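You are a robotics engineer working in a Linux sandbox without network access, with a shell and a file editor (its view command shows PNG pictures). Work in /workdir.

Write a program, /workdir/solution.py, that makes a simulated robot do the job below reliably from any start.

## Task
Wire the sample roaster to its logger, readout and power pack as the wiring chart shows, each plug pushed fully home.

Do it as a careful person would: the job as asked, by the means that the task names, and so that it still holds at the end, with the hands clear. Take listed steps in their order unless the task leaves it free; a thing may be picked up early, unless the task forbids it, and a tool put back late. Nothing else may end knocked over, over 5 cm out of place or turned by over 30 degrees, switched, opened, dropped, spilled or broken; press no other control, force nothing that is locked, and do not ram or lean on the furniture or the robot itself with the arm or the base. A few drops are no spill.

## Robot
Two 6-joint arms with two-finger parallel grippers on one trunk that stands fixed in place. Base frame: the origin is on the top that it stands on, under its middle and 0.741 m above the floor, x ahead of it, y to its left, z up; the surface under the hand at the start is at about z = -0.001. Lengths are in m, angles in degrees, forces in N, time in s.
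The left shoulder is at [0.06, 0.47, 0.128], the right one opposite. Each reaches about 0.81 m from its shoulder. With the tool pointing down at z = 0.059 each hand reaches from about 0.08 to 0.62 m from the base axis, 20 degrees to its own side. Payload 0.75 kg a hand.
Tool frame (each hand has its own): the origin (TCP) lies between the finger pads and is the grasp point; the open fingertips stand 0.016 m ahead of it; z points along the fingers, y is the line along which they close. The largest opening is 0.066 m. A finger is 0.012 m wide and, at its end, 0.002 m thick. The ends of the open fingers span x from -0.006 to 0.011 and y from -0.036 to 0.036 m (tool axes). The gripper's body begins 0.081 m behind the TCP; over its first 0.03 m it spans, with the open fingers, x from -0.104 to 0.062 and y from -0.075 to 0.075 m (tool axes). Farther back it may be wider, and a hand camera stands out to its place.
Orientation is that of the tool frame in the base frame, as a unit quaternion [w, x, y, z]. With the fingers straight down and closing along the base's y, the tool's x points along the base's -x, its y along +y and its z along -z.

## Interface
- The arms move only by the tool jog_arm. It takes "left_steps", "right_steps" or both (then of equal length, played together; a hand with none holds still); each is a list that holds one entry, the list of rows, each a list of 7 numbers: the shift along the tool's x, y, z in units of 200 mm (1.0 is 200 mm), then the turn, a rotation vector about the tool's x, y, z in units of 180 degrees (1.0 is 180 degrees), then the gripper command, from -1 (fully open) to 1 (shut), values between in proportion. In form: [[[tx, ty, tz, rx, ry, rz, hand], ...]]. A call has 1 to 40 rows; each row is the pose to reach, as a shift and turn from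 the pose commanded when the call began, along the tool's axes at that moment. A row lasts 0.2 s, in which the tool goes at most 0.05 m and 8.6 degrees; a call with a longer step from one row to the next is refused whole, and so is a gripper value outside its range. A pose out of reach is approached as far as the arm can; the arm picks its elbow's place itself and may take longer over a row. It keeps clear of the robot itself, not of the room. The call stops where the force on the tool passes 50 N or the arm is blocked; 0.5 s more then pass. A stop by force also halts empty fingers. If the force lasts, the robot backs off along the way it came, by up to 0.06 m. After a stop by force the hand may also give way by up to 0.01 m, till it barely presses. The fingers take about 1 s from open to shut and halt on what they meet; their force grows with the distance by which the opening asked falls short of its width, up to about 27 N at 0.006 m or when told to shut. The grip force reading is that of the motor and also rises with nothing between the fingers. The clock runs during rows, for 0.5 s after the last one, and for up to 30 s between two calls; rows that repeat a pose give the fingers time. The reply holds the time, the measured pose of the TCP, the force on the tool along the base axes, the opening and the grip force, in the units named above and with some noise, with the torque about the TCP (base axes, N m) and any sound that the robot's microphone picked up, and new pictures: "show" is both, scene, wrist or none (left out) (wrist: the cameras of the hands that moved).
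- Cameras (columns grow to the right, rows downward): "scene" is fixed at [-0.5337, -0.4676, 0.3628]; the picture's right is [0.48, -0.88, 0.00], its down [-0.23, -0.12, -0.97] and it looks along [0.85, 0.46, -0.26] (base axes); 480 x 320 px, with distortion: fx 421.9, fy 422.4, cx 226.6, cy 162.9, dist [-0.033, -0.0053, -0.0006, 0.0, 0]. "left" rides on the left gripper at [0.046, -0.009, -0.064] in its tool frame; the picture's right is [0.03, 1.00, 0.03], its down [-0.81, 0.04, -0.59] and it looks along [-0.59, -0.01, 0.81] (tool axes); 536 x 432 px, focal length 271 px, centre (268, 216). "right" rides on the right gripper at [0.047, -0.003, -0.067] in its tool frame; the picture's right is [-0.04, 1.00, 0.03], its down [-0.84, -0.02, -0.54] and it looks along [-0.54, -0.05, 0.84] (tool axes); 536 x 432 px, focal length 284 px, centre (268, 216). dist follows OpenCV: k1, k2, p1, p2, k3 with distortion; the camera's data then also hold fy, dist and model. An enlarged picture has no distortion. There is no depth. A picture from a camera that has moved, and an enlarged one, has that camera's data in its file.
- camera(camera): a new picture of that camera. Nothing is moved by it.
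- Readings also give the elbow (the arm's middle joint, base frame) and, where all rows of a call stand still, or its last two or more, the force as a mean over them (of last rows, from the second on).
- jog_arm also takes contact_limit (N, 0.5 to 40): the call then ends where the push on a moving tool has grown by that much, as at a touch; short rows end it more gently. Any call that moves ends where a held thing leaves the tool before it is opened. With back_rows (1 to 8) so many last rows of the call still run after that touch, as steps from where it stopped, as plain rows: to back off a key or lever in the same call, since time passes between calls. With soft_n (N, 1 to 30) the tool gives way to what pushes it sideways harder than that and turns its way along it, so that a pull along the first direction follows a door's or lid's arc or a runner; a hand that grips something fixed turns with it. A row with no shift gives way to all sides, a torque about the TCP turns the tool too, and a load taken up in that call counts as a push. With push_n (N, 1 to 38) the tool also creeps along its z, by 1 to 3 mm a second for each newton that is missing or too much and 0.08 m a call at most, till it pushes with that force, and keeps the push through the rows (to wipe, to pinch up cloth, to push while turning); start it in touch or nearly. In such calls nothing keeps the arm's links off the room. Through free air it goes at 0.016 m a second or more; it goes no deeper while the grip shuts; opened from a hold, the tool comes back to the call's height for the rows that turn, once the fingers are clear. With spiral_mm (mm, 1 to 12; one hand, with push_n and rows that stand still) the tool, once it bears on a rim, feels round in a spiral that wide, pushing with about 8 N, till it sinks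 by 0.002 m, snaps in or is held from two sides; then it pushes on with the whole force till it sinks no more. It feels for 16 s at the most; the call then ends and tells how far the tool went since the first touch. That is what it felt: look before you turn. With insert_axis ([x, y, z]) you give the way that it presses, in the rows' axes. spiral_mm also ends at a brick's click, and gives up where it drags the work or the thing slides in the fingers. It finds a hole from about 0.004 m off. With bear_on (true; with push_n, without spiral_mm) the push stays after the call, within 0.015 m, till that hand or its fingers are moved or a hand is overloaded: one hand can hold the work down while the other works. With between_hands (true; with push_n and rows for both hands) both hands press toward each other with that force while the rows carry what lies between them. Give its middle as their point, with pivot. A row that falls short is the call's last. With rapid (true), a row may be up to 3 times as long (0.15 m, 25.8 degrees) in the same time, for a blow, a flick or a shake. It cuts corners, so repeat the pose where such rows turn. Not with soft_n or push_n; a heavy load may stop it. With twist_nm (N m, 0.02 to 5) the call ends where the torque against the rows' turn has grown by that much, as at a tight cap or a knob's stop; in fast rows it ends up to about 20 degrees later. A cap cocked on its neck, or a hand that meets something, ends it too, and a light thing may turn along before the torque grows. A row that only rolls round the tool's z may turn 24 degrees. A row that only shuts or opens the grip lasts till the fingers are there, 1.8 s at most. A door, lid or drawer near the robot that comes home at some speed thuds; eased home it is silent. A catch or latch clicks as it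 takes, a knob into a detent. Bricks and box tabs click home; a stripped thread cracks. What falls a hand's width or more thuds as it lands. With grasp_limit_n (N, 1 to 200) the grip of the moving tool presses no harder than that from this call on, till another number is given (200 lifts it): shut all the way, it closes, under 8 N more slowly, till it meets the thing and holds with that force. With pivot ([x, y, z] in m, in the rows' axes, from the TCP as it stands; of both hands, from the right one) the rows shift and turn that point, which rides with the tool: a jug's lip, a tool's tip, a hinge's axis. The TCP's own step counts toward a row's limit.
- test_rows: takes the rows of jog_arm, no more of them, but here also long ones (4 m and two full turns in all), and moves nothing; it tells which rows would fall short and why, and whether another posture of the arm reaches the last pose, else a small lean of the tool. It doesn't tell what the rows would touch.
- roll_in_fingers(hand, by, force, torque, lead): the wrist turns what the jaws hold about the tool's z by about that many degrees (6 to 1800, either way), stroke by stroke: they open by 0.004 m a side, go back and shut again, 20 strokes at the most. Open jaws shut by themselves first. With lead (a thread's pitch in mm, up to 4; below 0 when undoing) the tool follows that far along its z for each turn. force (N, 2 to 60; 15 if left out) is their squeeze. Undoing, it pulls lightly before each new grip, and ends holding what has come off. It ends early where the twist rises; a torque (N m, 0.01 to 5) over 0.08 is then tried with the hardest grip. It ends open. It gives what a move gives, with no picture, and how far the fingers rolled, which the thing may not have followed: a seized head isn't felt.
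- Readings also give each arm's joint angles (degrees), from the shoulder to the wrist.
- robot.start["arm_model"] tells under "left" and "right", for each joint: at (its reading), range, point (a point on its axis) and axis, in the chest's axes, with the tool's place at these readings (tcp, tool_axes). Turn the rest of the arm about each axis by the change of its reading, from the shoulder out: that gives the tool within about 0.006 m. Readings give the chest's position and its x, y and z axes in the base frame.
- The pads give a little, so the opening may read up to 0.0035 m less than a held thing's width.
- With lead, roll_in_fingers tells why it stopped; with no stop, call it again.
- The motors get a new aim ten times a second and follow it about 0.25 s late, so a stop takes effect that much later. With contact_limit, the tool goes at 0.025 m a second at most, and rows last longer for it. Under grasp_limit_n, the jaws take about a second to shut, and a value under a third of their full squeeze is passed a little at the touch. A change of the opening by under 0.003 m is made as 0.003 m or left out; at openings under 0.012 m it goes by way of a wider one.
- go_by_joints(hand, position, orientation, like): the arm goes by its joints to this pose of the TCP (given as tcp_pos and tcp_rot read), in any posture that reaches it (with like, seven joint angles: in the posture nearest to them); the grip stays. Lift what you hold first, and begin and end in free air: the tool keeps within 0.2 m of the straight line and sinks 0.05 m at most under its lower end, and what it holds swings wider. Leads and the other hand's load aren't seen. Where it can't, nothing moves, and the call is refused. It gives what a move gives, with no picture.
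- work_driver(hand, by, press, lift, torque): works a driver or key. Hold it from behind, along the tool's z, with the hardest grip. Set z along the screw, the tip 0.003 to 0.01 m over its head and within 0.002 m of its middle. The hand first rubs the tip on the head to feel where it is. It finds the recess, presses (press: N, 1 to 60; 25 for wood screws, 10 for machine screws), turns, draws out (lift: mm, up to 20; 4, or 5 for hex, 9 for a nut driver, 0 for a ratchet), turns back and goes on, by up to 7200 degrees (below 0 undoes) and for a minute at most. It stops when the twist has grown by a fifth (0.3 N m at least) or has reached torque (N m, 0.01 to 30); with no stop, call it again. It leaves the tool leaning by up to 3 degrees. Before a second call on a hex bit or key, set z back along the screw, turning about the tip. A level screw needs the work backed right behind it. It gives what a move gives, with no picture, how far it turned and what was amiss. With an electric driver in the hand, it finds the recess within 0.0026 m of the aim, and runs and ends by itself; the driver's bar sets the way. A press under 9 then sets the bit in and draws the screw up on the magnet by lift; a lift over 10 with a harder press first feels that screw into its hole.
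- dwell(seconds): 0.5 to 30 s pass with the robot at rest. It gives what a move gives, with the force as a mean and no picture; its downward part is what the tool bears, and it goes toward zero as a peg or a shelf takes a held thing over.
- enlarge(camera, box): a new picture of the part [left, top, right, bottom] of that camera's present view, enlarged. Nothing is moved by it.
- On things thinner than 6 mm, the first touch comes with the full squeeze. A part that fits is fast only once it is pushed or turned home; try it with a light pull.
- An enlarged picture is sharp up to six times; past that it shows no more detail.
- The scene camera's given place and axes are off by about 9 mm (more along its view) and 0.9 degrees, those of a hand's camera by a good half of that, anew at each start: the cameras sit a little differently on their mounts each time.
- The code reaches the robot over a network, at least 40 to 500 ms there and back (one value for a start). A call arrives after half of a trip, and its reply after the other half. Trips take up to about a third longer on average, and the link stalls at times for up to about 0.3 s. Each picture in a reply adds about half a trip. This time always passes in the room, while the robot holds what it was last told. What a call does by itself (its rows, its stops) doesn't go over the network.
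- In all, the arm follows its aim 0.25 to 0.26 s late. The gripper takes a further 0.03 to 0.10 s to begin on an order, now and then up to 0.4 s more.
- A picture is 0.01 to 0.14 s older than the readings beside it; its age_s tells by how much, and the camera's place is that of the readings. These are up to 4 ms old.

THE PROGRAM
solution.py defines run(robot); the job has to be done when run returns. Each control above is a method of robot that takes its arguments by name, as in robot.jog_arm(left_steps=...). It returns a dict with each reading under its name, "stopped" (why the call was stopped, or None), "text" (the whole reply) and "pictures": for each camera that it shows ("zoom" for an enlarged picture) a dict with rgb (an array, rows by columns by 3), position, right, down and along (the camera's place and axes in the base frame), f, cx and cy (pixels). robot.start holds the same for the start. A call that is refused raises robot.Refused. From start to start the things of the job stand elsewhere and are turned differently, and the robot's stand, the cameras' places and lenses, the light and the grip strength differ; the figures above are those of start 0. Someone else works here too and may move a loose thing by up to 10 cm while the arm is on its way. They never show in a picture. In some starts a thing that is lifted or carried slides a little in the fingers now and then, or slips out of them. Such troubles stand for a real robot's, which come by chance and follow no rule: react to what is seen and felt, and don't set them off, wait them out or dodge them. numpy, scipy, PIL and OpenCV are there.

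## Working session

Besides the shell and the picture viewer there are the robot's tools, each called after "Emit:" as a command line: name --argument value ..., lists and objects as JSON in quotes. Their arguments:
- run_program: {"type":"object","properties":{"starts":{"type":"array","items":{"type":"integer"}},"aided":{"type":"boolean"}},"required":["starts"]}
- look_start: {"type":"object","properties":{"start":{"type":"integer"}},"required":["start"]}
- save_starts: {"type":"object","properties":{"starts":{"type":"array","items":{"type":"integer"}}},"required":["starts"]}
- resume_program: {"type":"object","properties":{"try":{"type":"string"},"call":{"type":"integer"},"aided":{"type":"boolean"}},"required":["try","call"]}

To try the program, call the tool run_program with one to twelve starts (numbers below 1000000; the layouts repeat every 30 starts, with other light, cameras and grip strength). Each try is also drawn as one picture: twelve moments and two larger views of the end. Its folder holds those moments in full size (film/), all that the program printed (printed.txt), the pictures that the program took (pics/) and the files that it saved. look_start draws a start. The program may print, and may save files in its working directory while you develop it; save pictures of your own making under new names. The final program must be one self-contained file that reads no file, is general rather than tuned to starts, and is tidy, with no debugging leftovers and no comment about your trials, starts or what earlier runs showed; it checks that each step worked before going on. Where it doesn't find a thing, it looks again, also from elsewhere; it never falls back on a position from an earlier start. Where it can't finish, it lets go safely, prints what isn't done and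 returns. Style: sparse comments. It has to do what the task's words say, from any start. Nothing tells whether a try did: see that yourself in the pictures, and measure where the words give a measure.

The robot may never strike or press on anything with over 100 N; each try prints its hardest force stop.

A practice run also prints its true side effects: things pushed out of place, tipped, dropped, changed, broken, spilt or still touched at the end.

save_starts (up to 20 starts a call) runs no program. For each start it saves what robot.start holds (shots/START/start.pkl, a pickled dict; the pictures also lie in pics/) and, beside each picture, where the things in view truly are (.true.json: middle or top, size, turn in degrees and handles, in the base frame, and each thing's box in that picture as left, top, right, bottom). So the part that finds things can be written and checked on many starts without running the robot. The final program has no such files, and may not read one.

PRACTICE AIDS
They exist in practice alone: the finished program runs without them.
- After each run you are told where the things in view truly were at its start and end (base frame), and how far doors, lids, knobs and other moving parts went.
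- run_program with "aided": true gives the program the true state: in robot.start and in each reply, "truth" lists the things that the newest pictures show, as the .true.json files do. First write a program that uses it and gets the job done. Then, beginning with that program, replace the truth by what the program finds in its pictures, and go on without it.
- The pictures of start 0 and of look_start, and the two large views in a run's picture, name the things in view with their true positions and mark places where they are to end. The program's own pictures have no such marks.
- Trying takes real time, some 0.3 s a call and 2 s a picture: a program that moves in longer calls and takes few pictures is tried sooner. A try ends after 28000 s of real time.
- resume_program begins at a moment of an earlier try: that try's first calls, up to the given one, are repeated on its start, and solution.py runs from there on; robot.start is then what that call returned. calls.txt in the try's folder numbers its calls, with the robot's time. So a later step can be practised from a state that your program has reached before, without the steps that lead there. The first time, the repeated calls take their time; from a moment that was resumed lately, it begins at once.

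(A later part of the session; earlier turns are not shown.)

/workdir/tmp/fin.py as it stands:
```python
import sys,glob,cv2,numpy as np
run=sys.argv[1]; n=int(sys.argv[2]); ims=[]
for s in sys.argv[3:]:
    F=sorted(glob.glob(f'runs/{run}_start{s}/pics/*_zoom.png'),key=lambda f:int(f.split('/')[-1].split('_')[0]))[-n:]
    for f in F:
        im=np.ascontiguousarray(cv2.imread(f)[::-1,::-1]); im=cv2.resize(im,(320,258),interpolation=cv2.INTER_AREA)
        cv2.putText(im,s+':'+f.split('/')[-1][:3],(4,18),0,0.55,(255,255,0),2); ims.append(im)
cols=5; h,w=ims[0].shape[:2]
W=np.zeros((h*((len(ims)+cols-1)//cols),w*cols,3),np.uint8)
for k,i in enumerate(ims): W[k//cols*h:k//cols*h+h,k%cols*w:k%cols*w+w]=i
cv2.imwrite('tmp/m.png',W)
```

```bash
cd /workdir; sed -n 1500,1990p solution.py
```

```text
                track = patch(0, length, -0.008, 0.008, 0.002)
                crossed = track[self.bench.marks_at(apply(level_pose(hold, heading(pull)), track), plug.colour)[1], 0]
                ploughed = length - crossed[5] if len(crossed) > 5 else 0
                short = max(beyond + 0.07 - moved, 0) if beyond else 0
                options.append((self.spot_cost(spot, plug.place, socket) + tail + 0.3 * length + abs(aside) / 2000
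                                + 1.5 * ploughed + 5 * short + awkward, number, pull, spot))
            holds[number] = []
            for lean, reverse in itertools.product((5, 18, -10, 30, -22), (False, True)):
                tool = frame @ grip_pose(lean, 0, reverse)
                tool = shifted(tool, (work.level - apply(tool, FINGER[0])[:, 2].min()) * UP)
                if self.hindrance(tool, ROUND_CORD, plug.colour, 2 * CORD_RADIUS) < 0.003:
                    holds[number] += [(arm, tool) for arm in work.arms if all(
                        work.admits(arm, shifted(tool, up * UP), ROUND_CORD, 0.004) for up in (0, 0.04))]
            holds[number].sort(key=lambda entry: norm(entry[0].points[0] - hold))
        grips = [(arm, grip_pose(lean, 0, reverse)) for arm in work.arms for lean in (0, 25) for reverse in (0, 1)]
        for cost, number, pull, spot in sorted(options, key=lambda option: option[0]):
            for arm, tool in holds[number] if cost < np.inf else []:
                end = shifted(tool, pull + 0.012 * UP)
                way = shifted(end, -pull / 2), end, shifted(end, 0.04 * UP)
                if (all(work.admits(arm, each, STRADDLE, 0.008) for each in way)
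                        and abs(arm.solve(end)[5] - arm.solve(tool)[5]) < np.pi
                        and any(self.within_grasp(spot, *grip) for grip in grips)):
                    self.towed_at.append(cord[number][:3, 3])
                    return arm, tool, end, spot
        return None

    def raking(self, plug):
        """An arm and where the heels of its fingertips get behind a plug that lies by the instruments; or None."""
        work, heel = self.work, FINGER[0][1]
        if work.local(plug.place)[0] < -0.05:
            return None
        top = apply(plug.frame, CORNERS * BODY * self.work.scale)[:, 2].max()
        arms = sorted(work.arms, key=lambda arm: norm(arm.points[0] - plug.place))
        for beyond, aside, arm, lean in itertools.product((0.018, 0.015, 0.012), (0, -20, 20), arms, (24, 30, 18)):
            tool = tool_pose((0, 0, 0), work.yaw + aside * arm.side, lean)
            place = np.r_[(plug.place + beyond * work.ahead)[:2], top - 0.007]
            tool = shifted(tool, place - apply(tool, heel))
            end = shifted(tool, -(0.04 + beyond) * work.ahead)
            if all(work.admits(arm, each, 0.012, 0.002) for each in (tool, shifted(tool, 0.03 * UP), end)):
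                return arm, tool, end
        return None

    def pinching(self, plug):
        """An arm, where it takes a plug by the ends of its body and where it draws it off the fronts; or None."""
        work, heel = self.work, FINGER[0][1]
        distance = -work.local(plug.place)[0]
        if distance > 0.055:
            return None
        across = wrapped(2 * (heading(plug.frame[:3, 0]) + 90 - work.yaw)) / 2
        arms = sorted(work.arms, key=lambda arm: norm(arm.points[0] - plug.place))
        for askew, arm, lean in itertools.product((0, -10, 10, -18, 18), arms, (32, 40, 25, 46, 18)):
            tool = tool_pose((0, 0, 0), work.yaw + across + askew, lean)
            tool = shifted(tool, plug.place - 0.008 * unit(tool[:3, 2] * [1, 1, 0]) - 0.001 * UP - apply(tool, heel))
            end = shifted(tool, 0.002 * UP - (0.075 - distance) * work.ahead)
            if all(work.admits(arm, each, END_TO_END, 0.002, 2) for each in (tool, shifted(tool, 0.03 * UP), end)):
                return arm, tool, end
        return None


class Mouth:
    """Where a socket's mouth is felt to be, relative to where it was seen along this ray."""

    FUNNEL = 0.002

    def __init__(self, ray):
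        draws = np.random.default_rng(0).normal(size=(3000, 4))
        self.places = 0.0014 * draws[:, 3:] * ray + 0.0006 * draws[:, :3]
        self.weights = np.ones(len(draws))

    def best(self):
        near = norm(self.places[:300, None, 1:] - self.places[:, 1:]) < 0.001
        return np.average(self.places, axis=0, weights=self.weights * near[(near @ self.weights).argmax()])

    def missed(self, tip):
        depth, off = (tip - self.places)[:, 0], norm((tip - self.places)[:, 1:])
        self.weights *= 0.03 + np.exp(-((depth - np.maximum(self.FUNNEL - off, 0)) / 0.0008) ** 2)
        self.weights *= np.interp(off, [0.0008, 0.0016], [0.2, 1])


# ---------------------------------------------------------------- the job

class Wiring:
    def __init__(self, work, bench):
        self.work, self.bench, self.plan = work, bench, Planner(work, bench)
        self.held = None

    def descend(self, arm, tool, opening):
        self.work.travel(arm, shifted(tool, 0.03 * UP), opening)
        arm.run_up(shifted(tool, 0.014 * UP), -0.016 * UP, 1)
        arm.run_up(tool, -0.026 * UP)

    def take(self, plug, arm, grip):
        work, views = self.work, []
        for height in (0.04, 0.014):
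            hover = shifted(plug.upright() @ grip, height * UP)
            if views:
                arm.opening = STRADDLE
                arm.run_up(hover, -0.024 * UP, 1)
            else:
                work.travel(arm, hover, 0.032)
            views.append(arm.look(plug.place, 0.07))
            frame, share = fit_plug(views, plug.frame, work.scale, (0.003, 0.003, 0.002, 0.1, 0.1, 0.06),
                                    either_way(x=0.003) + either_way(roll=np.pi / 2)[:1] + either_way(roll=0.7))
            tool = Plug(plug.colour, frame).upright() @ grip
            if share < 0.5 or not work.admits(arm, tool, STRADDLE, 0.0001, 0):
                raise Trouble(f'the {plug.colour} plug does not lie as it seemed to')
            plug.frame = frame
        arm.run_up(tool, -0.028 * UP)
        miss = apply(arm.tool(), FINGERTIP) - apply(tool, FINGERTIP)
        if norm(miss) > 0.004:
            raise Trouble(f'the fingers do not get down beside the {plug.colour} plug')
        arm.set_fingers(0)
        held = inverse(arm.tool()) @ plug.frame
        held[1, 3] = 0
        width, roll = arm.width / work.scale, (roll_in_hand(held) + np.pi / 2) % np.pi - np.pi / 2
        if not 2 * BODY[2] - 0.0035 < width < 2 * BODY[1] + (0.0035 if 0.15 < abs(roll) < 1.3 else 0.0007):
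            raise Trouble(f'the fingers do not hold the {plug.colour} plug alone')
        # The width tells whether the plug is held by its narrow sides, by its broad ones or by two edges.
        if width > 2 * BODY[1] + 0.0003:
            self.held = rolled(held, np.sign(roll) * np.clip(abs(roll), 0.2, 1) - roll)
        else:
            self.held = rolled(held, np.pi / 2 * (width < 2 * BODY[2] + 0.0005) - roll)
        self.bench.plugs.remove(plug)
        nose = patch(0, 0.035, -0.009, 0.009)
        if (self.bench.clutter(plug.upright(), nose, plug.colour) > 0.02
                or work.local(apply(frame, nose))[:, 0].max() > 0):
            drawn = shifted(tool, 0.003 * UP - 0.035 * unit(frame[:3, 0] * [1, 1, 0]))
            if work.admits(arm, drawn, arm.width, 0.002, 0):
                arm.go(drawn, step=0.01)

    def see_held(self, arm, least=0.7):
        """Measures how the plug sits in the fingers."""
        if arm.width < 0.008:
            raise Trouble('the plug has slipped out')
        view = arm.look(apply(arm.tool() @ self.held, [0.005, 0, 0]), 0.058)
        spread = 0.003, 0.0025, 0.0025, 0.06 + 0.12 * abs(np.sin(2 * roll_in_hand(self.held))), 0.15, 0.15
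        variants = either_way(pitch=0.35, x=0.006, z=0.004, yaw=0.35) + either_way(x=0.012, roll=0.55)
        expected = view.tool @ self.held
        frame, share = fit_plug([view], expected, self.work.scale, spread, variants, 0.004,
                                lambda fitted: min(0.4 * norm((fitted - expected)[:3, 0]), 0.08))
        held = inverse(view.tool) @ frame
        if share < least:
            raise Trouble('the plug does not sit well in the fingers')
        self.held = held

    def carry(self, arm, goal, back):
        """Turns the plug early on its way, so that the slack of its lead goes away from the instruments."""
        work, start, ways = self.work, arm.tool(), []
        for height, away in ((0.075, back), (0.085, 0.15), (0.1, -1)):
            first, last = work.raised(arm, start, height, away), work.raised(arm, goal, height, away)
            turned = work.raised(arm, pose(goal[:3, :3], (0.7 * first + 0.3 * last)[:3, 3]), height, away)
            lifted, above = work.raised(arm, start, 0.045, -1), work.raised(arm, goal, height, -1)
            ways += [[lifted, first, *middle, last, above, goal] for middle in ([turned], [])]
        work.take_way(arm, ways, arm.width, 0.025)

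    def let_go(self, arm):
        self.held = None
        arm.set_fingers(np.clip(arm.opening or arm.width + 0.008, STRADDLE, WIDE), 2)
        tool = arm.tool()
        ways = [[self.work.raised(arm, shifted(tool, 0.04 * way), 0, -1)] for way in (unit(UP - tool[:3, 2]), UP)]
        self.work.take_way(arm, ways, arm.opening, 0.015)

    def lay_down(self, arm, socket, near=None):
        near = (arm.tool() @ self.held)[:3, 3] if near is None else near
        tool, spot = self.plan.resting_pose(arm, self.held, socket, near)
        self.carry(arm, tool, 0.07)
        socket.plug, socket.winding = Plug(socket.colour, spot), self.plan.winding(spot, socket)
        self.bench.plugs.append(socket.plug)
        socket.lays += 1
        self.let_go(arm)

    def choose_tow(self, plug, socket, beyond=0.0):
        cord = self.bench.trace(plug, 0.1)
        arm = cord and self.bench.get_above(cord[-1][:3, 3], self.work.busy)
        if arm:
            self.bench.mark(arm.look(), CORD_RADIUS)
        return self.plan.towing(plug, socket, beyond)

    def tow(self, plug, socket, arm, tool, end, spot):
        """Draws a plug by its cord out from under other leads."""
        work = self.work
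        socket.tows += 1
        work.travel(arm, shifted(tool, 0.03 * UP), 0.032)
        top = self.bench.mark(arm.look(), CORD_RADIUS)
        x, y, _ = (apply(inverse(tool), top.places[top.leads[plug.colour]]) - FINGERTIP).T
        aside = y[(np.abs(x) < 0.008) & (np.abs(y) < 0.014)]
        if len(aside) < 15:
            raise Trouble(f'the {plug.colour} cord does not run where it seemed to')
        tool = shifted(tool, np.median(aside) * tool[:3, 1])
        if (self.plan.hindrance(tool, ROUND_CORD, plug.colour, 2 * CORD_RADIUS) > 0.05
                or not work.admits(arm, tool, ROUND_CORD, 0.001, 1)):
            raise Trouble(f'there is no room for the fingers beside the {plug.colour} cord')
        self.descend(arm, tool, ROUND_CORD)
        arm.set_fingers(0)
        if not 0.0005 < arm.width < 0.009:
            raise Trouble(f'the fingers do not hold the {plug.colour} cord alone')
        arm.go(shifted(tool, 0.008 * UP), end, step=0.012, contact_limit=30)
        plug.frame = spot
        self.let_go(arm)

    def rake(self, plug, socket, arm, tool, end):
        self.descend(arm, tool, 0.012)
        arm.go(end, step=0.008)
        plug.frame = shifted(plug.frame, -0.025 * self.work.ahead)
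        arm.go(self.work.raised(arm, end, 0.06, -1), step=0.015)

    def pinch(self, plug, socket, arm, tool, end):
        self.descend(arm, tool, END_TO_END)
        arm.set_fingers(0)
        if arm.width < 0.008:
            raise Trouble(f'the fingers do not hold the {plug.colour} plug')
        arm.go(end, step=0.008)
        plug.frame = shifted(plug.frame, (end - tool)[:3, 3] * [1, 1, 0])
        self.let_go(arm)

    def tip_in(self, arm, socket):
        return apply(inverse(socket.frame) @ arm.tool() @ self.held, self.plan.tip(socket))

    def press(self, arm, socket, force, point, by):
        """One push toward the socket. False once the arm's force limit is reached or the fingers have slid off."""
        report = arm.press(socket.frame[:3, 0], force, point, by)
        if 'snap' in report or 'pop' in report:
            socket.snapped = report.rfind('snap') > report.rfind('pop')
        return 'passed its limit' not in report and 'left the tool' not in report

    def push(self, arm, socket, mouth):
        """Presses the held plug in as long as its pin finds the way. True if it is in."""
        pin, force = PIN_LENGTH[socket.kind] * self.work.scale, 10
        point = apply(self.held, self.plan.tip(socket))
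        while force < 42 and not socket.snapped:
            depth, *off = self.tip_in(arm, socket) - mouth
            entered = depth > Mouth.FUNNEL + 0.0015
            if norm(off) > 0.0025 + 0.0015 * entered or not entered and (force > 18 or force > 10 and depth < 0.0012):
                return False
            more = self.press(arm, socket, force, point, np.clip(pin - depth, 0.001, 0.004) if entered else 0.002)
            progress = self.tip_in(arm, socket)[0] - mouth[0] - depth
            force += 7.5 * (progress < 0.0025 or socket.snapped)
            if not more or depth + progress > pin + 0.0025:
                break
        if socket.snapped:
            # The catch sounds a little short of home.
            self.press(arm, socket, np.clip(force, 23, 38), point, 0.002)
            return True
        self.see_held(arm, 0.5)
        return self.tip_in(arm, socket)[0] > Mouth.FUNNEL + 0.002

    def insert(self, arm, socket):
        # The camera sits off the hand's middle; from this place it sees the mouth between the fingers.
        ready, run = np.array([-0.022, 0.8 * arm.mount[1, 3], -0.005]), 0.016 * socket.frame[:3, 0]
        self.carry(arm, self.plan.aim(socket, self.held, ready), 0.1)
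        socket.snapped, socket.gap, socket.winding = False, 0.0, 0.0
        for _ in range(3):
            self.see_held(arm)
            view = arm.look(socket.place, 0.04)
            sight = socket.sight(view)
            if sight is not None:
                socket.frame[:3, 3] = sight
            if not self.plan.can_seat(arm, self.held, socket, 0, 0):
                raise Trouble('the plug has slid too far in the fingers')
            mouth = Mouth(-unit(apply(inverse(socket.frame), view.place)))
            arm.run_up(self.plan.aim(socket, self.held, [-0.007, 0, 0]), run, 1)
            for _ in range(3):
                best = mouth.best()
                for depth, trust in ((-0.004, 0.6), (0.0016, 0)):
                    arm.run_up(self.plan.aim(socket, self.held, best + [depth, 0, 0]), run, trust)
                if arm.width < 0.008:
                    raise Trouble('the plug has slipped out')
                if self.push(arm, socket, best):
                    socket.filled = True
                    return
                mouth.missed(self.tip_in(arm, socket))
            arm.go(shifted(arm.tool(), -run), self.plan.aim(socket, self.held, ready), step=0.006)
        raise Trouble(f'the {socket.colour} plug does not go in')

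    def fit_seated(self, view, mouth):
        """The frame of the plug in the socket with that frame, its gap to the front and the share that fits."""
        scale, spread = self.work.scale, (0.003, 0.001, 0.001, 0.15, 0.08, 0.08)
        nose = np.array([BODY[0] * scale, 0, 0])
        variants = [np.r_[x, -nose[0] * yaw, 0, turn_vector(turn(yaw * UP) @ turn([roll, 0, 0]))] for yaw, roll, x
                    in itertools.product((0, 0.2, -0.2), (0, np.pi / 2, 0.8, -0.8), (0, -0.003, -0.007))][1:]

        def front(frame):
            return view.onto(view.project(apply(frame, nose)), mouth[:3, 3], UP)

        def gap(frame):
            return -apply(inverse(mouth), front(frame))[0]

        frame, share = fit_plug([view], mouth @ pose(place=-nose), scale, spread, variants, 0.003)
        if gap(frame) < -0.001:
            # The outline may have caught the edge of the socket's plate.
            home = level_pose(mouth[:3, 3], heading(frame[:3, 0])) @ pose(place=-nose)
            close = fit_plug([view], home, scale, spread, either_way(x=0.0015)[1:], 0.001)
            frame, share = close if close[1] > share - 0.05 else (frame, share)
        return shifted(frame, front(frame) - apply(frame, nose)), gap(frame), share

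    def see_seat(self, socket):
        """The frame of the socket's plug and how far it stands off the front: None if hidden, infinite if out."""
        work, arm = self.work, self.plan.arm_for(socket)
        home = shifted(socket.frame, -BODY[0] * work.scale * work.ahead)
        for dip, aside in ((55, 0), (48, -18), (58, 18)):
            if work.face(socket.place - 0.01 * work.ahead, arm, (dip, 45, 68, 80), (0.14, 0.17), aside) is None:
                continue
            view = work.busy.look(apply(socket.frame, [-0.012, 0, 0.004]), 0.075)
            if socket.sight(view) is not None:
                return home, np.inf
            place = socket.sight_by_label(view)
            if place is not None:
                frame, gap, share = self.fit_seated(view, pose(socket.frame[:3, :3], place))
                if share > 0.65 and gap > -0.002:
                    return frame, gap
        return home, None

    def grasp_seated(self, socket, frame, shift, sink=0.0):
        """Shuts the fingers on a plug in its socket, so far ahead of its middle. Returns the arm."""
        arm = self.plan.arm_for(socket)
        frame = level_pose(apply(frame, [shift, 0, 0]) - sink * UP, heading(frame[:3, 0]))
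        for lean in (30, 25, 35, 20, 15, 10):
            tool = frame @ grip_pose(lean, 0)
            if all(self.work.admits(arm, shifted(tool, up * UP), STRADDLE, 0.001, 2) for up in (0.012, 0.05)):
                self.descend(arm, tool, STRADDLE)
                arm.set_fingers(0)
                return arm
        raise Trouble(f'no hand can get at the {socket.colour} plug in its socket')

    def push_again(self, socket, frame, from_behind):
        """Pushes a plug that stands proud, held by its body or with the fingers shut behind the body."""
        shift, sink = (-BODY[0] * self.work.scale - 0.0075, 0.0035) if from_behind else (-0.005, 0.002)
        arm = self.grasp_seated(socket, frame, shift, sink)
        holds = arm.width > (0.002 if from_behind else 0.008)
        for force in (14, 23, 31, 38) if holds else ():
            snapped = socket.snapped
            more = self.press(arm, socket, force, FINGER[0][0], 0.002)
            if not more or snapped and force > 30:
                break
        self.let_go(arm)
        return holds

    def unplug(self, socket, frame, near=None):
        arm = self.grasp_seated(socket, frame, -0.003)
        self.held = inverse(arm.tool()) @ frame
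        arm.go(shifted(arm.tool(), -0.035 * self.work.ahead), step=0.005)
        self.see_held(arm, 0.5)
        socket.filled = socket.home = False
        self.lay_down(arm, socket, near)

    def start_over(self, mate):
        """Takes a lead's seated plug out and far to the side, which draws its other plug out of where it is stuck."""
        frame, gap = self.see_seat(mate)
        ends = self.plan.sockets(mate.colour, True, False)
        mate.filled, mate.lays = gap != np.inf, 0
        if mate.filled:
            self.expect_change()
            self.unplug(mate, frame, self.plan.outermost(ends).place - 0.25 * self.work.ahead)
        self.plan.begin(mate.colour)
        for socket in ends:
            socket.setbacks = 0

    def expect_change(self):
        self.bench.recent = []
        for socket in self.work.sockets:
            socket.home = False

    def make_sure(self, socket):
        """Checks that the socket's plug is home. One that stands proud is pushed there, or else taken out again."""
        pushes = 0
        for look in range(4):
            frame, gap = self.see_seat(socket)
            socket.filled = gap != np.inf
            if gap is None:
                socket.home = socket.snapped and pushes > 0
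            else:
                socket.snapped = socket.snapped and gap < 0.003
                allowed = max(0.0009 + 0.0005 * min(pushes, 2), socket.gap + 0.0004)
                socket.home = (socket.snapped or pushes > 0) and gap < allowed
                socket.gap = gap if socket.home and pushes else socket.gap
            if socket.home or not socket.filled:
                return
            if look < 3:
                pushes += self.push_again(socket, frame, socket.snapped == (look == 1))
        self.unplug(socket, frame)

    def fetch(self, plug, socket, arm, grip):
        plan = self.plan
        self.take(plug, arm, grip)
        if (grip[0, 0] < 0 and plan.can_seat(arm, self.held, socket, 0.0005, 1)
                and plan.can_carry(arm, arm.q, self.held, socket)):
            self.insert(arm, socket)
            self.let_go(arm)
            self.make_sure(socket)
        else:
            self.lay_down(arm, socket)

    def serve(self, plug, socket):
        """One go at getting this plug into this socket, or at least to a better place."""
        plan = self.plan
        mates = plan.sockets(plug.colour, True)
        if mates and socket.setbacks > 6 and socket.setbacks % 2:
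            return self.start_over(mates[0])
        plug = self.bench.inspect(plug, plan.arm_for(socket), (0, -25, 25)[socket.setbacks % 3])
        if plan.socket_for(plug) is not socket:
            raise Trouble(f'the {plug.colour} plug belongs in the other socket')
        socket.plug, socket.winding = plug, plan.winding(plug.frame, socket)
        snare, across = plan.snare(plug)
        if across != socket.waits_for and len(plan.sockets(across, False)) > 1:
            socket.waits_for = across
            raise Trouble(f'the {across} lead lies in the way')
        visits = plan.visit(plug)
        socket.setbacks += visits > 2
        means = [(lambda: plan.gripping(plug, socket, 0.006, 1.9), self.fetch),
                 (lambda: plan.raking(plug), self.rake),
                 (lambda: plan.pinching(plug), self.pinch),
                 (lambda: self.choose_tow(plug, socket), self.tow),
                 (lambda: plan.gripping(plug, socket, 0.03 * visits), self.fetch)]
        first = max(visits % 6 - 1, 0)
        means = means[first:] + means[:first]
        if snare and socket.tows < 4:
            means.insert(0, (lambda: self.choose_tow(plug, socket, snare), self.tow))
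        for choose, act in means:
            choice = choose()
            if choice:
                self.expect_change()
                return act(plug, socket, *choice)
        raise Trouble(f'no hand can get at the {plug.colour} plug')

    def recover(self, socket):
        """Lays down what the hand still holds, and lifts the hand clear."""
        work, arm = self.work, self.work.busy
        if self.held is not None:
            socket.plug = Plug(socket.colour, arm.tool() @ self.held)
            self.bench.lost_at[socket.colour] = socket.plug.place
            if arm.width > 0.001:
                with contextlib.suppress(*FAILURES):
                    arm.go(work.raised(arm, arm.tool(), 0, 0.07), step=0.008)
                with contextlib.suppress(*FAILURES):
                    return self.lay_down(arm, socket)
                with contextlib.suppress(*FAILURES):
                    arm.go(shifted(arm.tool(), (0.03 - work.local(arm.tool()[:3, 3])[2]) * UP), step=0.012)
        if arm and (arm.opening == 0 or work.local(arm.tool()[:3, 3])[2] < 0.07):
            with contextlib.suppress(*FAILURES):
                self.let_go(arm)

    def take_stock(self, moved):
        """Looks for the other plug of the lead that was last moved, and for any plug that is not known."""
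        for plug in self.bench.loose(moved):
            if not any(top.shows(plug.place, 0.03) for top in self.bench.recent):
                for socket in self.plan.sockets(moved, True):
                    arrow = (socket.place - plug.place) * [1, 1, 0]
                    plug.frame = shifted(plug.frame, max(norm(arrow) - LEAD_LENGTH, 0) * unit(arrow))
                self.bench.look_down(plug.place)
        for colour in COLOURS:
            useful = any(self.plan.sockets(plug.colour, False) for plug in self.bench.plugs)
            self.bench.search(colour, 3 if useful else 30)

    def wire(self):
        sockets, moved = self.work.sockets, None
        for count in range(100):
            open_ends = [each for each in sockets if not each.home and (each.filled or count < 85)]
            if not open_ends:
                break
            socket = min(open_ends, key=lambda each: each.setbacks)
            try:
                if all(each.filled for each in open_ends):
                    self.make_sure(socket)
                else:
                    self.take_stock(moved)
                    plug, socket = self.plan.next_pair()
                    moved = plug.colour
                    self.serve(plug, socket)
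            except FAILURES:
                socket.setbacks += 1
                self.recover(socket)
        with contextlib.suppress(*FAILURES):
            self.work.retire()
        for number, socket in enumerate(sockets, 1):
            if not socket.home:
                state = 'is not known to be fully home' if socket.filled else 'is not plugged in'
                print(f'Not done: the {socket.colour} plug for socket {number} from the left {state}.')


def run(robot):
    try:
        work, views = survey([Arm(robot, name) for name in ('left', 'right')])
    except Trouble as trouble:
        print(f'Nothing is wired: {trouble}.')
        return
    Wiring(work, Bench(work, views)).wire()
```

Emit:
run_program --starts '[197,198,199,200,201,202,203,204,205,206,207,208]'

```text
start 197: the program ran to its end; ended at 875 s after 455 calls; force stops 0; side effects: none; picture: runs/027_start197/film.png
truly, at the start (base frame, m): red lead middle [0.262, 0.023, 0.001]; red plug middle [0.218, 0.233, 0.005], turned 53.0 degrees; red plug middle [0.22, -0.204, 0.005], turned 173.0 degrees; yellow lead middle [0.085, 0.034, 0.001]; yellow plug middle [0.149, -0.17, 0.005], turned -132.0 degrees; green lead middle [0.366, -0.03, 0.001]; green plug middle [0.388, 0.158, 0.005], turned 1.0 degrees; green plug middle [0.327, -0.218, 0.005], turned 166.0 degrees; blue lead middle [0.291, -0.129, 0.001]; blue plug middle [0.319, 0.038, 0.005], turned -3.0 degrees; blue plug middle [0.243, -0.288, 0.005], turned -179.0 degrees; white lead middle [0.246, -0.089, 0.005]; white plug middle [0.197, 0.073, 0.005], turned 56.0 degrees; white plug middle [0.185, -0.269, 0.005], turned 164.0 degrees; wiring chart middle [0.554, -0.176, 0.165], turned -98.0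 degrees; tube cap middle [0.343, 0.359, 0.006], turned -87.0 degrees
truly, at the end (base frame, m): red lead middle [0.303, 0.122, 0.012]; red plug middle [0.429, 0.237, 0.031], turned -98.0 degrees; red plug middle [0.39, -0.025, 0.031], turned -98.0 degrees; yellow lead middle [0.296, 0.078, 0.013]; yellow plug middle [0.422, 0.185, 0.031], turned -98.0 degrees; yellow plug middle [0.384, -0.067, 0.032], turned -98.0 degrees; green lead middle [0.309, 0.097, 0.014]; green plug middle [0.414, 0.133, 0.031], turned -98.0 degrees; green plug middle [0.396, 0.016, 0.031], turned -97.0 degrees; blue lead middle [0.284, -0.177, 0.014]; blue plug middle [0.376, -0.108, 0.031], turned -99.0 degrees; blue plug middle [0.353, -0.275, 0.031], turned -97.0 degrees; white lead middle [0.268, -0.272, 0.014]; white plug middle [0.371, -0.15, 0.031], turned -99.0 degrees; white plug middle [0.336, -0.403, 0.032], turned -100.0 degrees; tube cap middle [0.325, 0.436, 0.006], turned -110.0 degrees

start 198: the program ran to its end; ended at 818 s after 480 calls; force stops 2, the hardest at 57 N; side effects: none; picture: runs/027_start198/film.png
truly, at the start (base frame, m): red lead middle [0.299, -0.057, -0.002]; red plug middle [0.339, 0.151, 0.001], turned -41.0 degrees; red plug middle [0.332, -0.28, 0.001], turned 175.0 degrees; yellow lead middle [0.232, -0.09, -0.001]; yellow plug middle [0.354, 0.091, 0.001], turned -67.0 degrees; green lead middle [0.362, -0.01, -0.003]; green plug middle [0.449, 0.14, 0.001], turned -49.0 degrees; green plug middle [0.38, -0.18, 0.001], turned 172.0 degrees; blue lead middle [0.3, -0.212, -0.002]; blue plug middle [0.393, -0.075, 0.002], turned -43.0 degrees; blue plug middle [0.259, -0.374, 0.001], turned 170.0 degrees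; white lead middle [0.22, -0.23, -0.003]; white plug middle [0.208, -0.038, 0.001], turned -17.0 degrees; white plug middle [0.196, -0.421, 0.001], turned 172.0 degrees; wiring chart middle [0.554, -0.27, 0.15], turned -105.0 degrees; tube cap middle [0.384, 0.335, 0.003], turned -136.0 degrees
truly, at the end (base frame, m): red lead middle [0.34, 0.087, 0.007]; red plug middle [0.478, 0.191, 0.026], turned -104.0 degrees; red plug middle [0.408, -0.065, 0.026], turned -104.0 degrees; yellow lead middle [0.325, 0.04, 0.011]; yellow plug middle [0.465, 0.141, 0.027], turned -104.0 degrees; yellow plug middle [0.398, -0.105, 0.027], turned -104.0 degrees; green lead middle [0.34, 0.051, 0.013]; blue lead middle [0.287, -0.198, 0.009]; blue plug middle [0.344, -0.308, 0.026], turned -106.0 degrees; white lead middle [0.261, -0.294, 0.009]; white plug middle [0.376, -0.185, 0.027], turned -104.0 degrees; white plug middle [0.312, -0.434, 0.026], turned -104.0 degrees; tube cap middle [0.384, 0.335, 0.003], turned -136.0 degrees; tube cap middle [0.472, 0.332, 0.003], turned -134.0 degrees; wiring chart middle [0.554, -0.27, 0.15], turned -105.0 degrees

start 199: the program ran to its end; ended at 930 s after 528 calls; force stops 2, the hardest at 59 N; side effects: none; picture: runs/027_start199/film.png
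truly, at the start (base frame, m): red lead middle [0.272, 0.056, -0.003]; red plug middle [0.349, 0.273, 0.001], turned -32.0 degrees; red plug middle [0.225, -0.172, 0.001], turned 170.0 degrees; yellow lead middle [0.306, -0.108, -0.002]; yellow plug middle [0.353, 0.118, 0.001], turned -3.0 degrees; yellow plug middle [0.251, -0.335, 0.001], turned 169.0 degrees; green lead middle [0.314, -0.073, -0.003]; green plug middle [0.318, 0.121, 0.001], turned -4.0 degrees; green plug middle [0.303, -0.266, 0.001], turned 172.0 degrees; blue lead middle [0.329, -0.195, -0.001]; blue plug middle [0.292, -0.031, 0.002], turned 16.0 degrees; blue plug middle [0.335, -0.356, 0.001], turned 166.0 degrees; white lead middle [0.153, -0.028, -0.003]; white plug middle [0.076, 0.149, 0.001], turned 46.0 degrees; white plug middle [0.21, -0.216, 0.001], turned -146.0 degrees; wiring chart middle [0.582, -0.2, 0.157], turned -96.0 degrees
truly, at the end (base frame, m): red lead middle [0.322, 0.125, 0.01]; red plug middle [0.441, 0.237, 0.028], turned -96.0 degrees; red plug middle [0.411, -0.027, 0.028], turned -96.0 degrees; yellow lead middle [0.312, 0.071, 0.009]; yellow plug middle [0.435, 0.184, 0.028], turned -96.0 degrees; yellow plug middle [0.406, -0.069, 0.028], turned -97.0 degrees; green lead middle [0.32, 0.079, 0.011]; green plug middle [0.43, 0.13, 0.028], turned -97.0 degrees; green plug middle [0.416, 0.015, 0.028], turned -96.0 degrees; blue lead middle [0.317, -0.165, 0.01]; blue plug middle [0.399, -0.112, 0.027], turned -98.0 degrees; blue plug middle [0.381, -0.277, 0.028], turned -100.0 degrees; white lead middle [0.296, -0.281, 0.009]; white plug middle [0.395, -0.155, 0.028], turned -97.0 degrees; white plug middle [0.368, -0.408, 0.028], turned -96.0 degrees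; tube cap middle [0.256, 0.455, 0.002], turned -150.0 degrees

start 200: the program ran to its end; ended at 757 s after 456 calls; force stops 2, the hardest at 54 N; side effects: none; picture: runs/027_start200/film.png
truly, at the start (base frame, m): red lead middle [0.363, 0.022, -0.004]; red plug middle [0.45, 0.222, -0.001], turned -60.0 degrees; red plug middle [0.315, -0.206, 0.0], turned 168.0 degrees; yellow lead middle [0.286, 0.025, -0.005]; yellow plug middle [0.348, 0.235, -0.001], turned -48.0 degrees; yellow plug middle [0.21, -0.175, -0.001], turned 129.0 degrees; green lead middle [0.363, -0.103, -0.003]; green plug middle [0.33, 0.087, -0.001], turned 7.0 degrees; green plug middle [0.398, -0.294, -0.001], turned -173.0 degrees; blue lead middle [0.452, -0.256, -0.004]; blue plug middle [0.435, -0.087, -0.001], turned 16.0 degrees; blue plug middle [0.46, -0.425, -0.001], turned -167.0 degrees; white lead middle [0.333, -0.189, -0.005]; white plug middle [0.311, 0.01, -0.001], turned 1.0 degrees; white plug middle [0.374, -0.386, -0.001], turned -167.0 degrees; wiring chart middle [0.647, -0.174, 0.158], turned -90.0 degrees
truly, at the end (base frame, m): red lead middle [0.363, 0.087, 0.007]; red plug middle [0.472, 0.219, 0.025], turned -91.0 degrees; red plug middle [0.466, -0.046, 0.025], turned -91.0 degrees; yellow lead middle [0.361, 0.047, 0.007]; yellow plug middle [0.472, 0.168, 0.025], turned -90.0 degrees; yellow plug middle [0.466, -0.087, 0.025], turned -90.0 degrees; green lead middle [0.37, 0.049, 0.007]; green plug middle [0.471, 0.116, 0.025], turned -91.0 degrees; green plug middle [0.466, -0.005, 0.025], turned -90.0 degrees; blue lead middle [0.38, -0.214, 0.008]; blue plug middle [0.463, -0.128, 0.025], turned -91.0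 degrees; blue plug middle [0.462, -0.297, 0.025], turned -90.0 degrees; white lead middle [0.377, -0.302, 0.01]; white plug middle [0.463, -0.17, 0.025], turned -91.0 degrees; white plug middle [0.461, -0.427, 0.025], turned -91.0 degrees; tube cap middle [0.195, 0.438, 0.0], turned -35.0 degrees

start 201: the program ran to its end; ended at 1259 s after 572 calls; force stops 0; side effects: none; picture: runs/027_start201/film.png
truly, at the start (base frame, m): red lead middle [0.361, 0.071, -0.007]; red plug middle [0.378, 0.303, -0.003], turned -2.0 degrees; red plug middle [0.348, -0.162, -0.003], turned 177.0 degrees; yellow lead middle [0.183, -0.042, -0.007]; yellow plug middle [0.209, 0.151, -0.003], turned 58.0 degrees; yellow plug middle [0.173, -0.244, -0.003], turned -138.0 degrees; green lead middle [0.392, -0.07, -0.005]; green plug middle [0.31, 0.105, -0.003], turned 28.0 degrees; green plug middle [0.448, -0.254, -0.001], turned -169.0 degrees; blue lead middle [0.437, -0.159, -0.006]; blue plug middle [0.447, 0.008, -0.003], turned -14.0 degrees; blue plug middle [0.48, -0.322, -0.003], turned -157.0 degrees; white lead middle [0.271, -0.171, -0.007]; white plug middle [0.252, -0.011, -0.003], turned -38.0 degrees; white plug middle [0.356, -0.337, -0.003], turned 176.0 degrees; wiring chart middle [0.645, -0.105, 0.157], turned -83.0 degrees
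truly, at the end (base frame, m): red lead middle [0.331, 0.122, 0.003]; red plug middle [0.448, 0.001, 0.023], turned -84.0 degrees; yellow lead middle [0.333, 0.084, 0.005]; yellow plug middle [0.454, -0.042, 0.024], turned -83.0 degrees; green lead middle [0.338, 0.085, 0.007]; green plug middle [0.444, 0.043, 0.023], turned -83.0 degrees; blue lead middle [0.408, -0.201, 0.012]; blue plug middle [0.456, -0.084, 0.024], turned -83.0 degrees; blue plug middle [0.475, -0.25, 0.024], turned -85.0 degrees; white lead middle [0.394, -0.268, 0.004]; white plug middle [0.461, -0.126, 0.023], turned -83.0 degrees; white plug middle [0.49, -0.379, 0.023], turned -83.0 degrees; tube cap middle [0.26, 0.434, -0.002], turned -75.0 degrees; tube cap middle [0.205, 0.494, -0.002], turned -108.0 degrees; tube cap middle [0.3, 0.359, -0.002], turned -127.0 degrees; tube cap middle [0.318, 0.466, -0.002], turned -83.0 degrees

start 202: the program ran to its end; ended at 990 s after 463 calls; force stops 0; side effects: none; picture: runs/027_start202/film.png
truly, at the start (base frame, m): red lead middle [0.282, 0.118, -0.007]; red plug middle [0.387, 0.3, -0.003], turned -77.0 degrees; red plug middle [0.27, -0.112, -0.003], turned -173.0 degrees; yellow lead middle [0.189, 0.037, -0.007]; yellow plug middle [0.217, -0.19, -0.003], turned -159.0 degrees; green lead middle [0.324, -0.066, -0.007]; green plug middle [0.383, 0.119, -0.003], turned -17.0 degrees; green plug middle [0.266, -0.252, -0.003], turned 163.0 degrees; blue lead middle [0.382, -0.182, -0.007]; blue plug middle [0.381, -0.013, -0.003], turned -2.0 degrees; blue plug middle [0.407, -0.35, -0.003], turned -173.0 degrees; white lead middle [0.365, -0.16, -0.004]; white plug middle [0.306, 0.018, -0.002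], turned 47.0 degrees; white plug middle [0.311, -0.341, -0.003], turned 137.0 degrees; wiring chart middle [0.605, -0.152, 0.157], turned -94.0 degrees; tube cap middle [0.435, 0.366, -0.002], turned -98.0 degrees
truly, at the end (base frame, m): red lead middle [0.335, 0.123, 0.006]; red plug middle [0.452, 0.252, 0.024], turned -94.0 degrees; red plug middle [0.431, -0.012, 0.024], turned -94.0 degrees; yellow lead middle [0.329, 0.078, 0.005]; yellow plug middle [0.449, 0.2, 0.024], turned -94.0 degrees; yellow plug middle [0.428, -0.055, 0.024], turned -94.0 degrees; green lead middle [0.339, 0.104, 0.009]; green plug middle [0.445, 0.147, 0.024], turned -94.0 degrees; green plug middle [0.434, 0.03, 0.024], turned -94.0 degrees; blue lead middle [0.333, -0.173, 0.007]; blue plug middle [0.423, -0.097, 0.024], turned -93.0 degrees; blue plug middle [0.411, -0.264, 0.023], turned -94.0 degrees; white lead middle [0.326, -0.262, 0.007]; white plug middle [0.42, -0.139, 0.023], turned -95.0 degrees; white plug middle [0.403, -0.394, 0.024], turned -94.0 degrees; tube cap middle [0.208, 0.4, -0.002], turned -96.0 degrees

start 203: the program ran to its end; ended at 897 s after 467 calls; force stops 1, the hardest at 59 N; side effects: none; picture: runs/027_start203/film.png
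truly, at the start (base frame, m): red lead middle [0.283, -0.054, -0.007]; red plug middle [0.297, 0.18, -0.003], turned -3.0 degrees; red plug middle [0.27, -0.288, -0.003], turned 176.0 degrees; yellow lead middle [0.166, -0.106, -0.007]; yellow plug middle [0.149, 0.123, -0.003], turned 8.0 degrees; green lead middle [0.373, -0.13, -0.007]; green plug middle [0.318, 0.051, -0.003], turned 33.0 degrees; green plug middle [0.369, -0.322, -0.003], turned 177.0 degrees; blue lead middle [0.319, -0.23, -0.005]; blue plug middle [0.33, -0.058, -0.003], turned -3.0 degrees; blue plug middle [0.309, -0.401, -0.002], turned 177.0 degrees; white lead middle [0.31, -0.309, -0.006]; white plug middle [0.243, -0.12, -0.003], turned 17.0 degrees; white plug middle [0.388, -0.496, -0.003], turned -161.0 degrees; tube cap middle [0.377, 0.361, -0.001], turned -96.0 degrees; tube cap middle [0.455, 0.351, -0.001], turned -102.0 degrees
truly, at the end (base frame, m): red lead middle [0.319, 0.025, 0.005]; red plug middle [0.43, 0.153, 0.024], turned -91.0 degrees; yellow lead middle [0.317, -0.02, 0.006]; yellow plug middle [0.429, 0.099, 0.024], turned -91.0 degrees; green lead middle [0.325, -0.007, 0.007]; green plug middle [0.428, 0.045, 0.024], turned -91.0 degrees; green plug middle [0.425, -0.07, 0.024], turned -91.0 degrees; blue lead middle [0.334, -0.282, 0.007]; blue plug middle [0.42, -0.199, 0.024], turned -91.0 degrees; blue plug middle [0.417, -0.366, 0.024], turned -91.0 degrees; white lead middle [0.328, -0.372, 0.008]; white plug middle [0.419, -0.242, 0.024], turned -91.0 degrees; white plug middle [0.414, -0.495, 0.024], turned -93.0 degrees; tube cap middle [0.166, 0.39, -0.001], turned -140.0 degrees; tube cap middle [0.286, 0.337, -0.001], turned -44.0 degrees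; tube cap middle [0.197, 0.32, -0.001], turned -106.0 degrees

start 204: the program ran to its end; ended at 819 s after 445 calls; force stops 0; side effects: none; picture: runs/027_start204/film.png
truly, at the start (base frame, m): red lead middle [0.302, -0.119, 0.004]; red plug middle [0.384, 0.088, 0.005], turned -20.0 degrees; red plug middle [0.336, -0.329, 0.005], turned -154.0 degrees; yellow lead middle [0.247, -0.143, 0.001]; yellow plug middle [0.21, 0.077, 0.005], turned -13.0 degrees; yellow plug middle [0.217, -0.351, 0.005], turned 148.0 degrees; green lead middle [0.466, -0.048, 0.002]; green plug middle [0.429, 0.142, 0.005], turned 16.0 degrees; green plug middle [0.472, -0.237, 0.005], turned 152.0 degrees; blue lead middle [0.381, -0.239, 0.001]; blue plug middle [0.353, -0.082, 0.005], turned -25.0 degrees; blue plug middle [0.433, -0.398, 0.005], turned -174.0 degrees; white lead middle [0.281, -0.216, 0.003]; white plug middle [0.277, -0.024, 0.006], turned 31.0 degrees; white plug middle [0.277, -0.405, 0.005], turned -139.0 degrees; slate display stand middle [0.365, 0.602, 0.015], turned -85.0 degrees
truly, at the end (base frame, m): red lead middle [0.365, 0.011, 0.013]; red plug middle [0.458, 0.152, 0.032], turned -85.0 degrees; red plug middle [0.481, -0.113, 0.032], turned -85.0 degrees; yellow lead middle [0.365, -0.035, 0.014]; yellow plug middle [0.463, 0.099, 0.032], turned -85.0 degrees; yellow plug middle [0.485, -0.155, 0.032], turned -84.0 degrees; green lead middle [0.373, -0.02, 0.017]; green plug middle [0.468, 0.047, 0.031], turned -85.0 degrees; green plug middle [0.477, -0.07, 0.032], turned -85.0 degrees; blue lead middle [0.412, -0.29, 0.015]; blue plug middle [0.486, -0.197, 0.032], turned -85.0 degrees; blue plug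 middle [0.502, -0.364, 0.032], turned -85.0 degrees; white lead middle [0.415, -0.371, 0.015]; white plug middle [0.491, -0.239, 0.032], turned -85.0 degrees; white plug middle [0.514, -0.493, 0.032], turned -85.0 degrees; tube cap middle [0.187, 0.408, 0.007], turned -69.0 degrees

start 205: the program ran to its end; ended at 938 s after 513 calls; force stops 0; side effects: none; picture: runs/027_start205/film.png
truly, at the start (base frame, m): red lead middle [0.384, -0.046, 0.002]; red plug middle [0.335, 0.182, 0.006], turned 24.0 degrees; red plug middle [0.377, -0.277, 0.006], turned 166.0 degrees; yellow plug middle [0.224, 0.219, 0.006], turned -43.0 degrees; yellow plug middle [0.172, -0.17, 0.006], turned -130.0 degrees; green lead middle [0.41, 0.01, 0.002]; green plug middle [0.427, 0.196, 0.006], turned 23.0 degrees; green plug middle [0.437, -0.174, 0.006], turned -154.0 degrees; blue lead middle [0.255, -0.164, 0.004]; blue plug middle [0.293, -0.034, 0.006], turned -71.0 degrees; blue plug middle [0.326, -0.31, 0.006], turned -138.0 degrees; white lead middle [0.335, -0.099, 0.002]; white plug middle [0.315, 0.082, 0.006], turned 48.0 degrees; white plug middle [0.272, -0.287, 0.006], turned 160.0 degrees; wiring chart middle [0.61, -0.137, 0.166], turned -93.0 degrees; tube cap middle [0.354, 0.382, 0.008], turned -132.0 degrees
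truly, at the end (base frame, m): red lead middle [0.337, 0.14, 0.013]; red plug middle [0.452, 0.267, 0.033], turned -93.0 degrees; red plug middle [0.435, 0.002, 0.033], turned -93.0 degrees; yellow lead middle [0.332, 0.099, 0.014]; yellow plug middle [0.449, 0.214, 0.033], turned -93.0 degrees; yellow plug middle [0.432, -0.04, 0.033], turned -94.0 degrees; green lead middle [0.34, 0.111, 0.018]; green plug middle [0.446, 0.16, 0.033], turned -94.0 degrees; green plug middle [0.437, 0.045, 0.033], turned -93.0 degrees; blue lead middle [0.338, -0.161, 0.017]; blue plug middle [0.427, -0.083, 0.033], turned -93.0 degrees; blue plug middle [0.417, -0.25, 0.033], turned -93.0 degrees; white lead middle [0.331, -0.247, 0.013]; white plug middle [0.424, -0.126, 0.033], turned -95.0 degrees; white plug middle [0.409, -0.38, 0.033], turned -94.0 degrees; tube cap middle [0.227, 0.409, 0.008], turned -106.0 degrees

start 206: the program ran to its end; ended at 1176 s after 591 calls; force stops 1, the hardest at 50 N; side effects: none; picture: runs/027_start206/film.png
truly, at the start (base frame, m): red lead middle [0.257, 0.045, 0.002]; red plug middle [0.292, 0.265, 0.006], turned -37.0 degrees; red plug middle [0.233, -0.182, 0.006], turned -171.0 degrees; yellow lead middle [0.292, -0.07, 0.005]; yellow plug middle [0.364, 0.136, 0.007], turned -17.0 degrees; yellow plug middle [0.261, -0.287, 0.006], turned 151.0 degrees; green lead middle [0.337, 0.022, 0.002]; green plug middle [0.324, 0.216, 0.006], turned 4.0 degrees; green plug middle [0.351, -0.172, 0.006], turned -176.0 degrees; blue lead middle [0.323, -0.153, 0.002]; blue plug middle [0.321, 0.019, 0.006], turned 1.0 degrees; blue plug middle [0.324, -0.324, 0.006], turned -180.0 degrees; white lead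 middle [0.189, -0.178, 0.002]; white plug middle [0.167, 0.011, 0.006], turned 38.0 degrees; white plug middle [0.202, -0.366, 0.006], turned -138.0 degrees; wiring chart middle [0.571, -0.16, 0.152], turned -97.0 degrees
truly, at the end (base frame, m): red lead middle [0.307, 0.144, 0.017]; red plug middle [0.428, 0.261, 0.033], turned -96.0 degrees; red plug middle [0.399, -0.003, 0.034], turned -96.0 degrees; yellow lead middle [0.301, 0.092, 0.015]; yellow plug middle [0.423, 0.208, 0.033], turned -96.0 degrees; yellow plug middle [0.396, -0.046, 0.033], turned -96.0 degrees; green lead middle [0.31, 0.109, 0.015]; green plug middle [0.418, 0.155, 0.033], turned -96.0 degrees; green plug middle [0.404, 0.039, 0.033], turned -95.0 degrees; blue lead middle [0.3, -0.155, 0.016]; blue plug middle [0.389, -0.088, 0.033], turned -96.0 degrees; blue plug middle [0.373, -0.255, 0.033], turned -96.0 degrees; white lead middle [0.286, -0.252, 0.015]; white plug middle [0.385, -0.13, 0.033], turned -96.0 degrees; white plug middle [0.36, -0.384, 0.033], turned -96.0 degrees; tube cap middle [0.221, 0.437, 0.007], turned -67.0 degrees

start 207: the program ran to its end; ended at 850 s after 489 calls; force stops 0; side effects: none; picture: runs/027_start207/film.png
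truly, at the start (base frame, m): red lead middle [0.308, -0.151, -0.003]; red plug middle [0.287, 0.064, 0.001], turned 47.0 degrees; red plug middle [0.266, -0.378, 0.001], turned 172.0 degrees; yellow lead middle [0.126, -0.017, -0.003]; yellow plug middle [0.067, -0.242, 0.001], turned 174.0 degrees; green lead middle [0.363, 0.008, -0.003]; green plug middle [0.38, 0.198, 0.001], turned -8.0 degrees; green plug middle [0.341, -0.183, 0.001], turned 158.0 degrees; blue lead middle [0.259, -0.213, -0.003]; blue plug middle [0.279, -0.043, 0.001], turned -7.0 degrees; blue plug middle [0.24, -0.383, 0.001], turned 175.0 degrees; white lead middle [0.253, -0.146, -0.001]; white plug middle [0.227, 0.051, 0.001], turned 22.0 degrees; white plug middle [0.286, -0.344, 0.003], turned -167.0 degrees; wiring chart middle [0.546, -0.224, 0.149], turned -105.0 degrees; tube cap middle [0.395, 0.324, 0.002], turned -74.0 degrees
truly, at the end (base frame, m): red lead middle [0.321, 0.085, 0.009]; red plug middle [0.459, 0.195, 0.027], turned -104.0 degrees; red plug middle [0.389, -0.061, 0.027], turned -104.0 degrees; yellow lead middle [0.31, 0.056, 0.008]; yellow plug middle [0.446, 0.145, 0.027], turned -104.0 degrees; yellow plug middle [0.379, -0.102, 0.027], turned -103.0 degrees; green lead middle [0.32, 0.061, 0.012]; green plug middle [0.433, 0.095, 0.027], turned -104.0 degrees; green plug middle [0.4, -0.021, 0.027], turned -104.0 degrees; blue lead middle [0.263, -0.205, 0.011]; blue plug middle [0.366, -0.142, 0.027], turned -101.0 degrees; blue plug middle [0.325, -0.304, 0.027], turned -104.0 degrees; white lead middle [0.242, -0.287, 0.007]; white plug middle [0.357, -0.181, 0.026], turned -105.0 degrees; white plug middle [0.293, -0.43, 0.027], turned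 -106.0 degrees; tube cap middle [0.274, 0.349, 0.002], turned -164.0 degrees

start 208: the program ran to its end; ended at 876 s after 454 calls; force stops 1, the hardest at 50 N; side effects: none; picture: runs/027_start208/film.png
truly, at the start (base frame, m): red lead middle [0.288, -0.042, -0.004]; red plug middle [0.37, 0.162, 0.0], turned 14.0 degrees; red plug middle [0.233, -0.255, 0.0], turned -175.0 degrees; yellow lead middle [0.204, 0.014, -0.004]; yellow plug middle [0.224, 0.247, 0.0], turned -5.0 degrees; yellow plug middle [0.183, -0.218, 0.0], turned 175.0 degrees; green lead middle [0.414, -0.021, -0.004]; green plug middle [0.434, 0.158, 0.0], turned 32.0 degrees; green plug middle [0.403, -0.205, 0.0], turned -161.0 degrees; blue lead middle [0.344, -0.195, -0.004]; blue plug middle [0.374, -0.028, 0.0], turned -16.0 degrees; blue plug middle [0.333, -0.365, 0.0], turned 176.0 degrees; white lead middle [0.201, -0.175, -0.002]; white plug middle [0.236, 0.01, 0.001], turned -43.0 degrees; white plug middle [0.257, -0.362, 0.0], turned -147.0 degrees; wiring chart middle [0.611, -0.177, 0.15], turned -96.0 degrees
truly, at the end (base frame, m): red lead middle [0.355, 0.112, 0.007]; yellow lead middle [0.349, 0.072, 0.008]; yellow plug middle [0.439, -0.073, 0.026], turned -96.0 degrees; green lead middle [0.358, 0.088, 0.011]; green plug middle [0.465, 0.129, 0.026], turned -97.0 degrees; blue lead middle [0.341, -0.189, 0.01]; blue plug middle [0.432, -0.113, 0.026], turned -96.0 degrees; blue plug middle [0.414, -0.281, 0.026], turned -96.0 degrees; white lead middle [0.329, -0.279, 0.011]; white plug middle [0.428, -0.154, 0.026], turned -96.0 degrees; white plug middle [0.401, -0.41, 0.026], turned -96.0 degrees; tube cap middle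 [0.24, 0.37, 0.001], turned -48.0 degrees; tube cap middle [0.237, 0.511, 0.001], turned -142.0 degrees; tube cap middle [0.338, 0.455, 0.001], turned -86.0 degrees; tube cap middle [0.346, 0.37, 0.001], turned -84.0 degrees; tube cap middle [0.404, 0.442, 0.001], turned -83.0 degrees
```

```bash
cd /workdir; for d in runs/027_*; do cat $d/printed.txt; done; python3 tmp/fin.py 027 10 197 198 199; cp tmp/m.png tmp/m1.png; python3 tmp/fin.py 027 10 200 201 202; cp tmp/m.png tmp/m2.png; python3 tmp/fin.py 027 10 203 204 205; cp tmp/m.png tmp/m3.png;  python3 tmp/fin.py 027 10 206 207 208; cp tmp/m.png tmp/m4.png; head -5 runs/027_start198/calls.txt; awk '{ $1=""; $2=""; $3=""; print }' runs/02[67]_*/calls.txt | sed 's/[0-9.]\+/N/g' | sort | uniq -c | sort -rn | head -20
```

```text
1 3.2 s jog_arm
2 5.6 s jog_arm
3 5.7 s camera
4 7.5 s jog_arm
5 7.6 s camera
   8248    jog_arm
   1876    enlarge
   1811    camera
```

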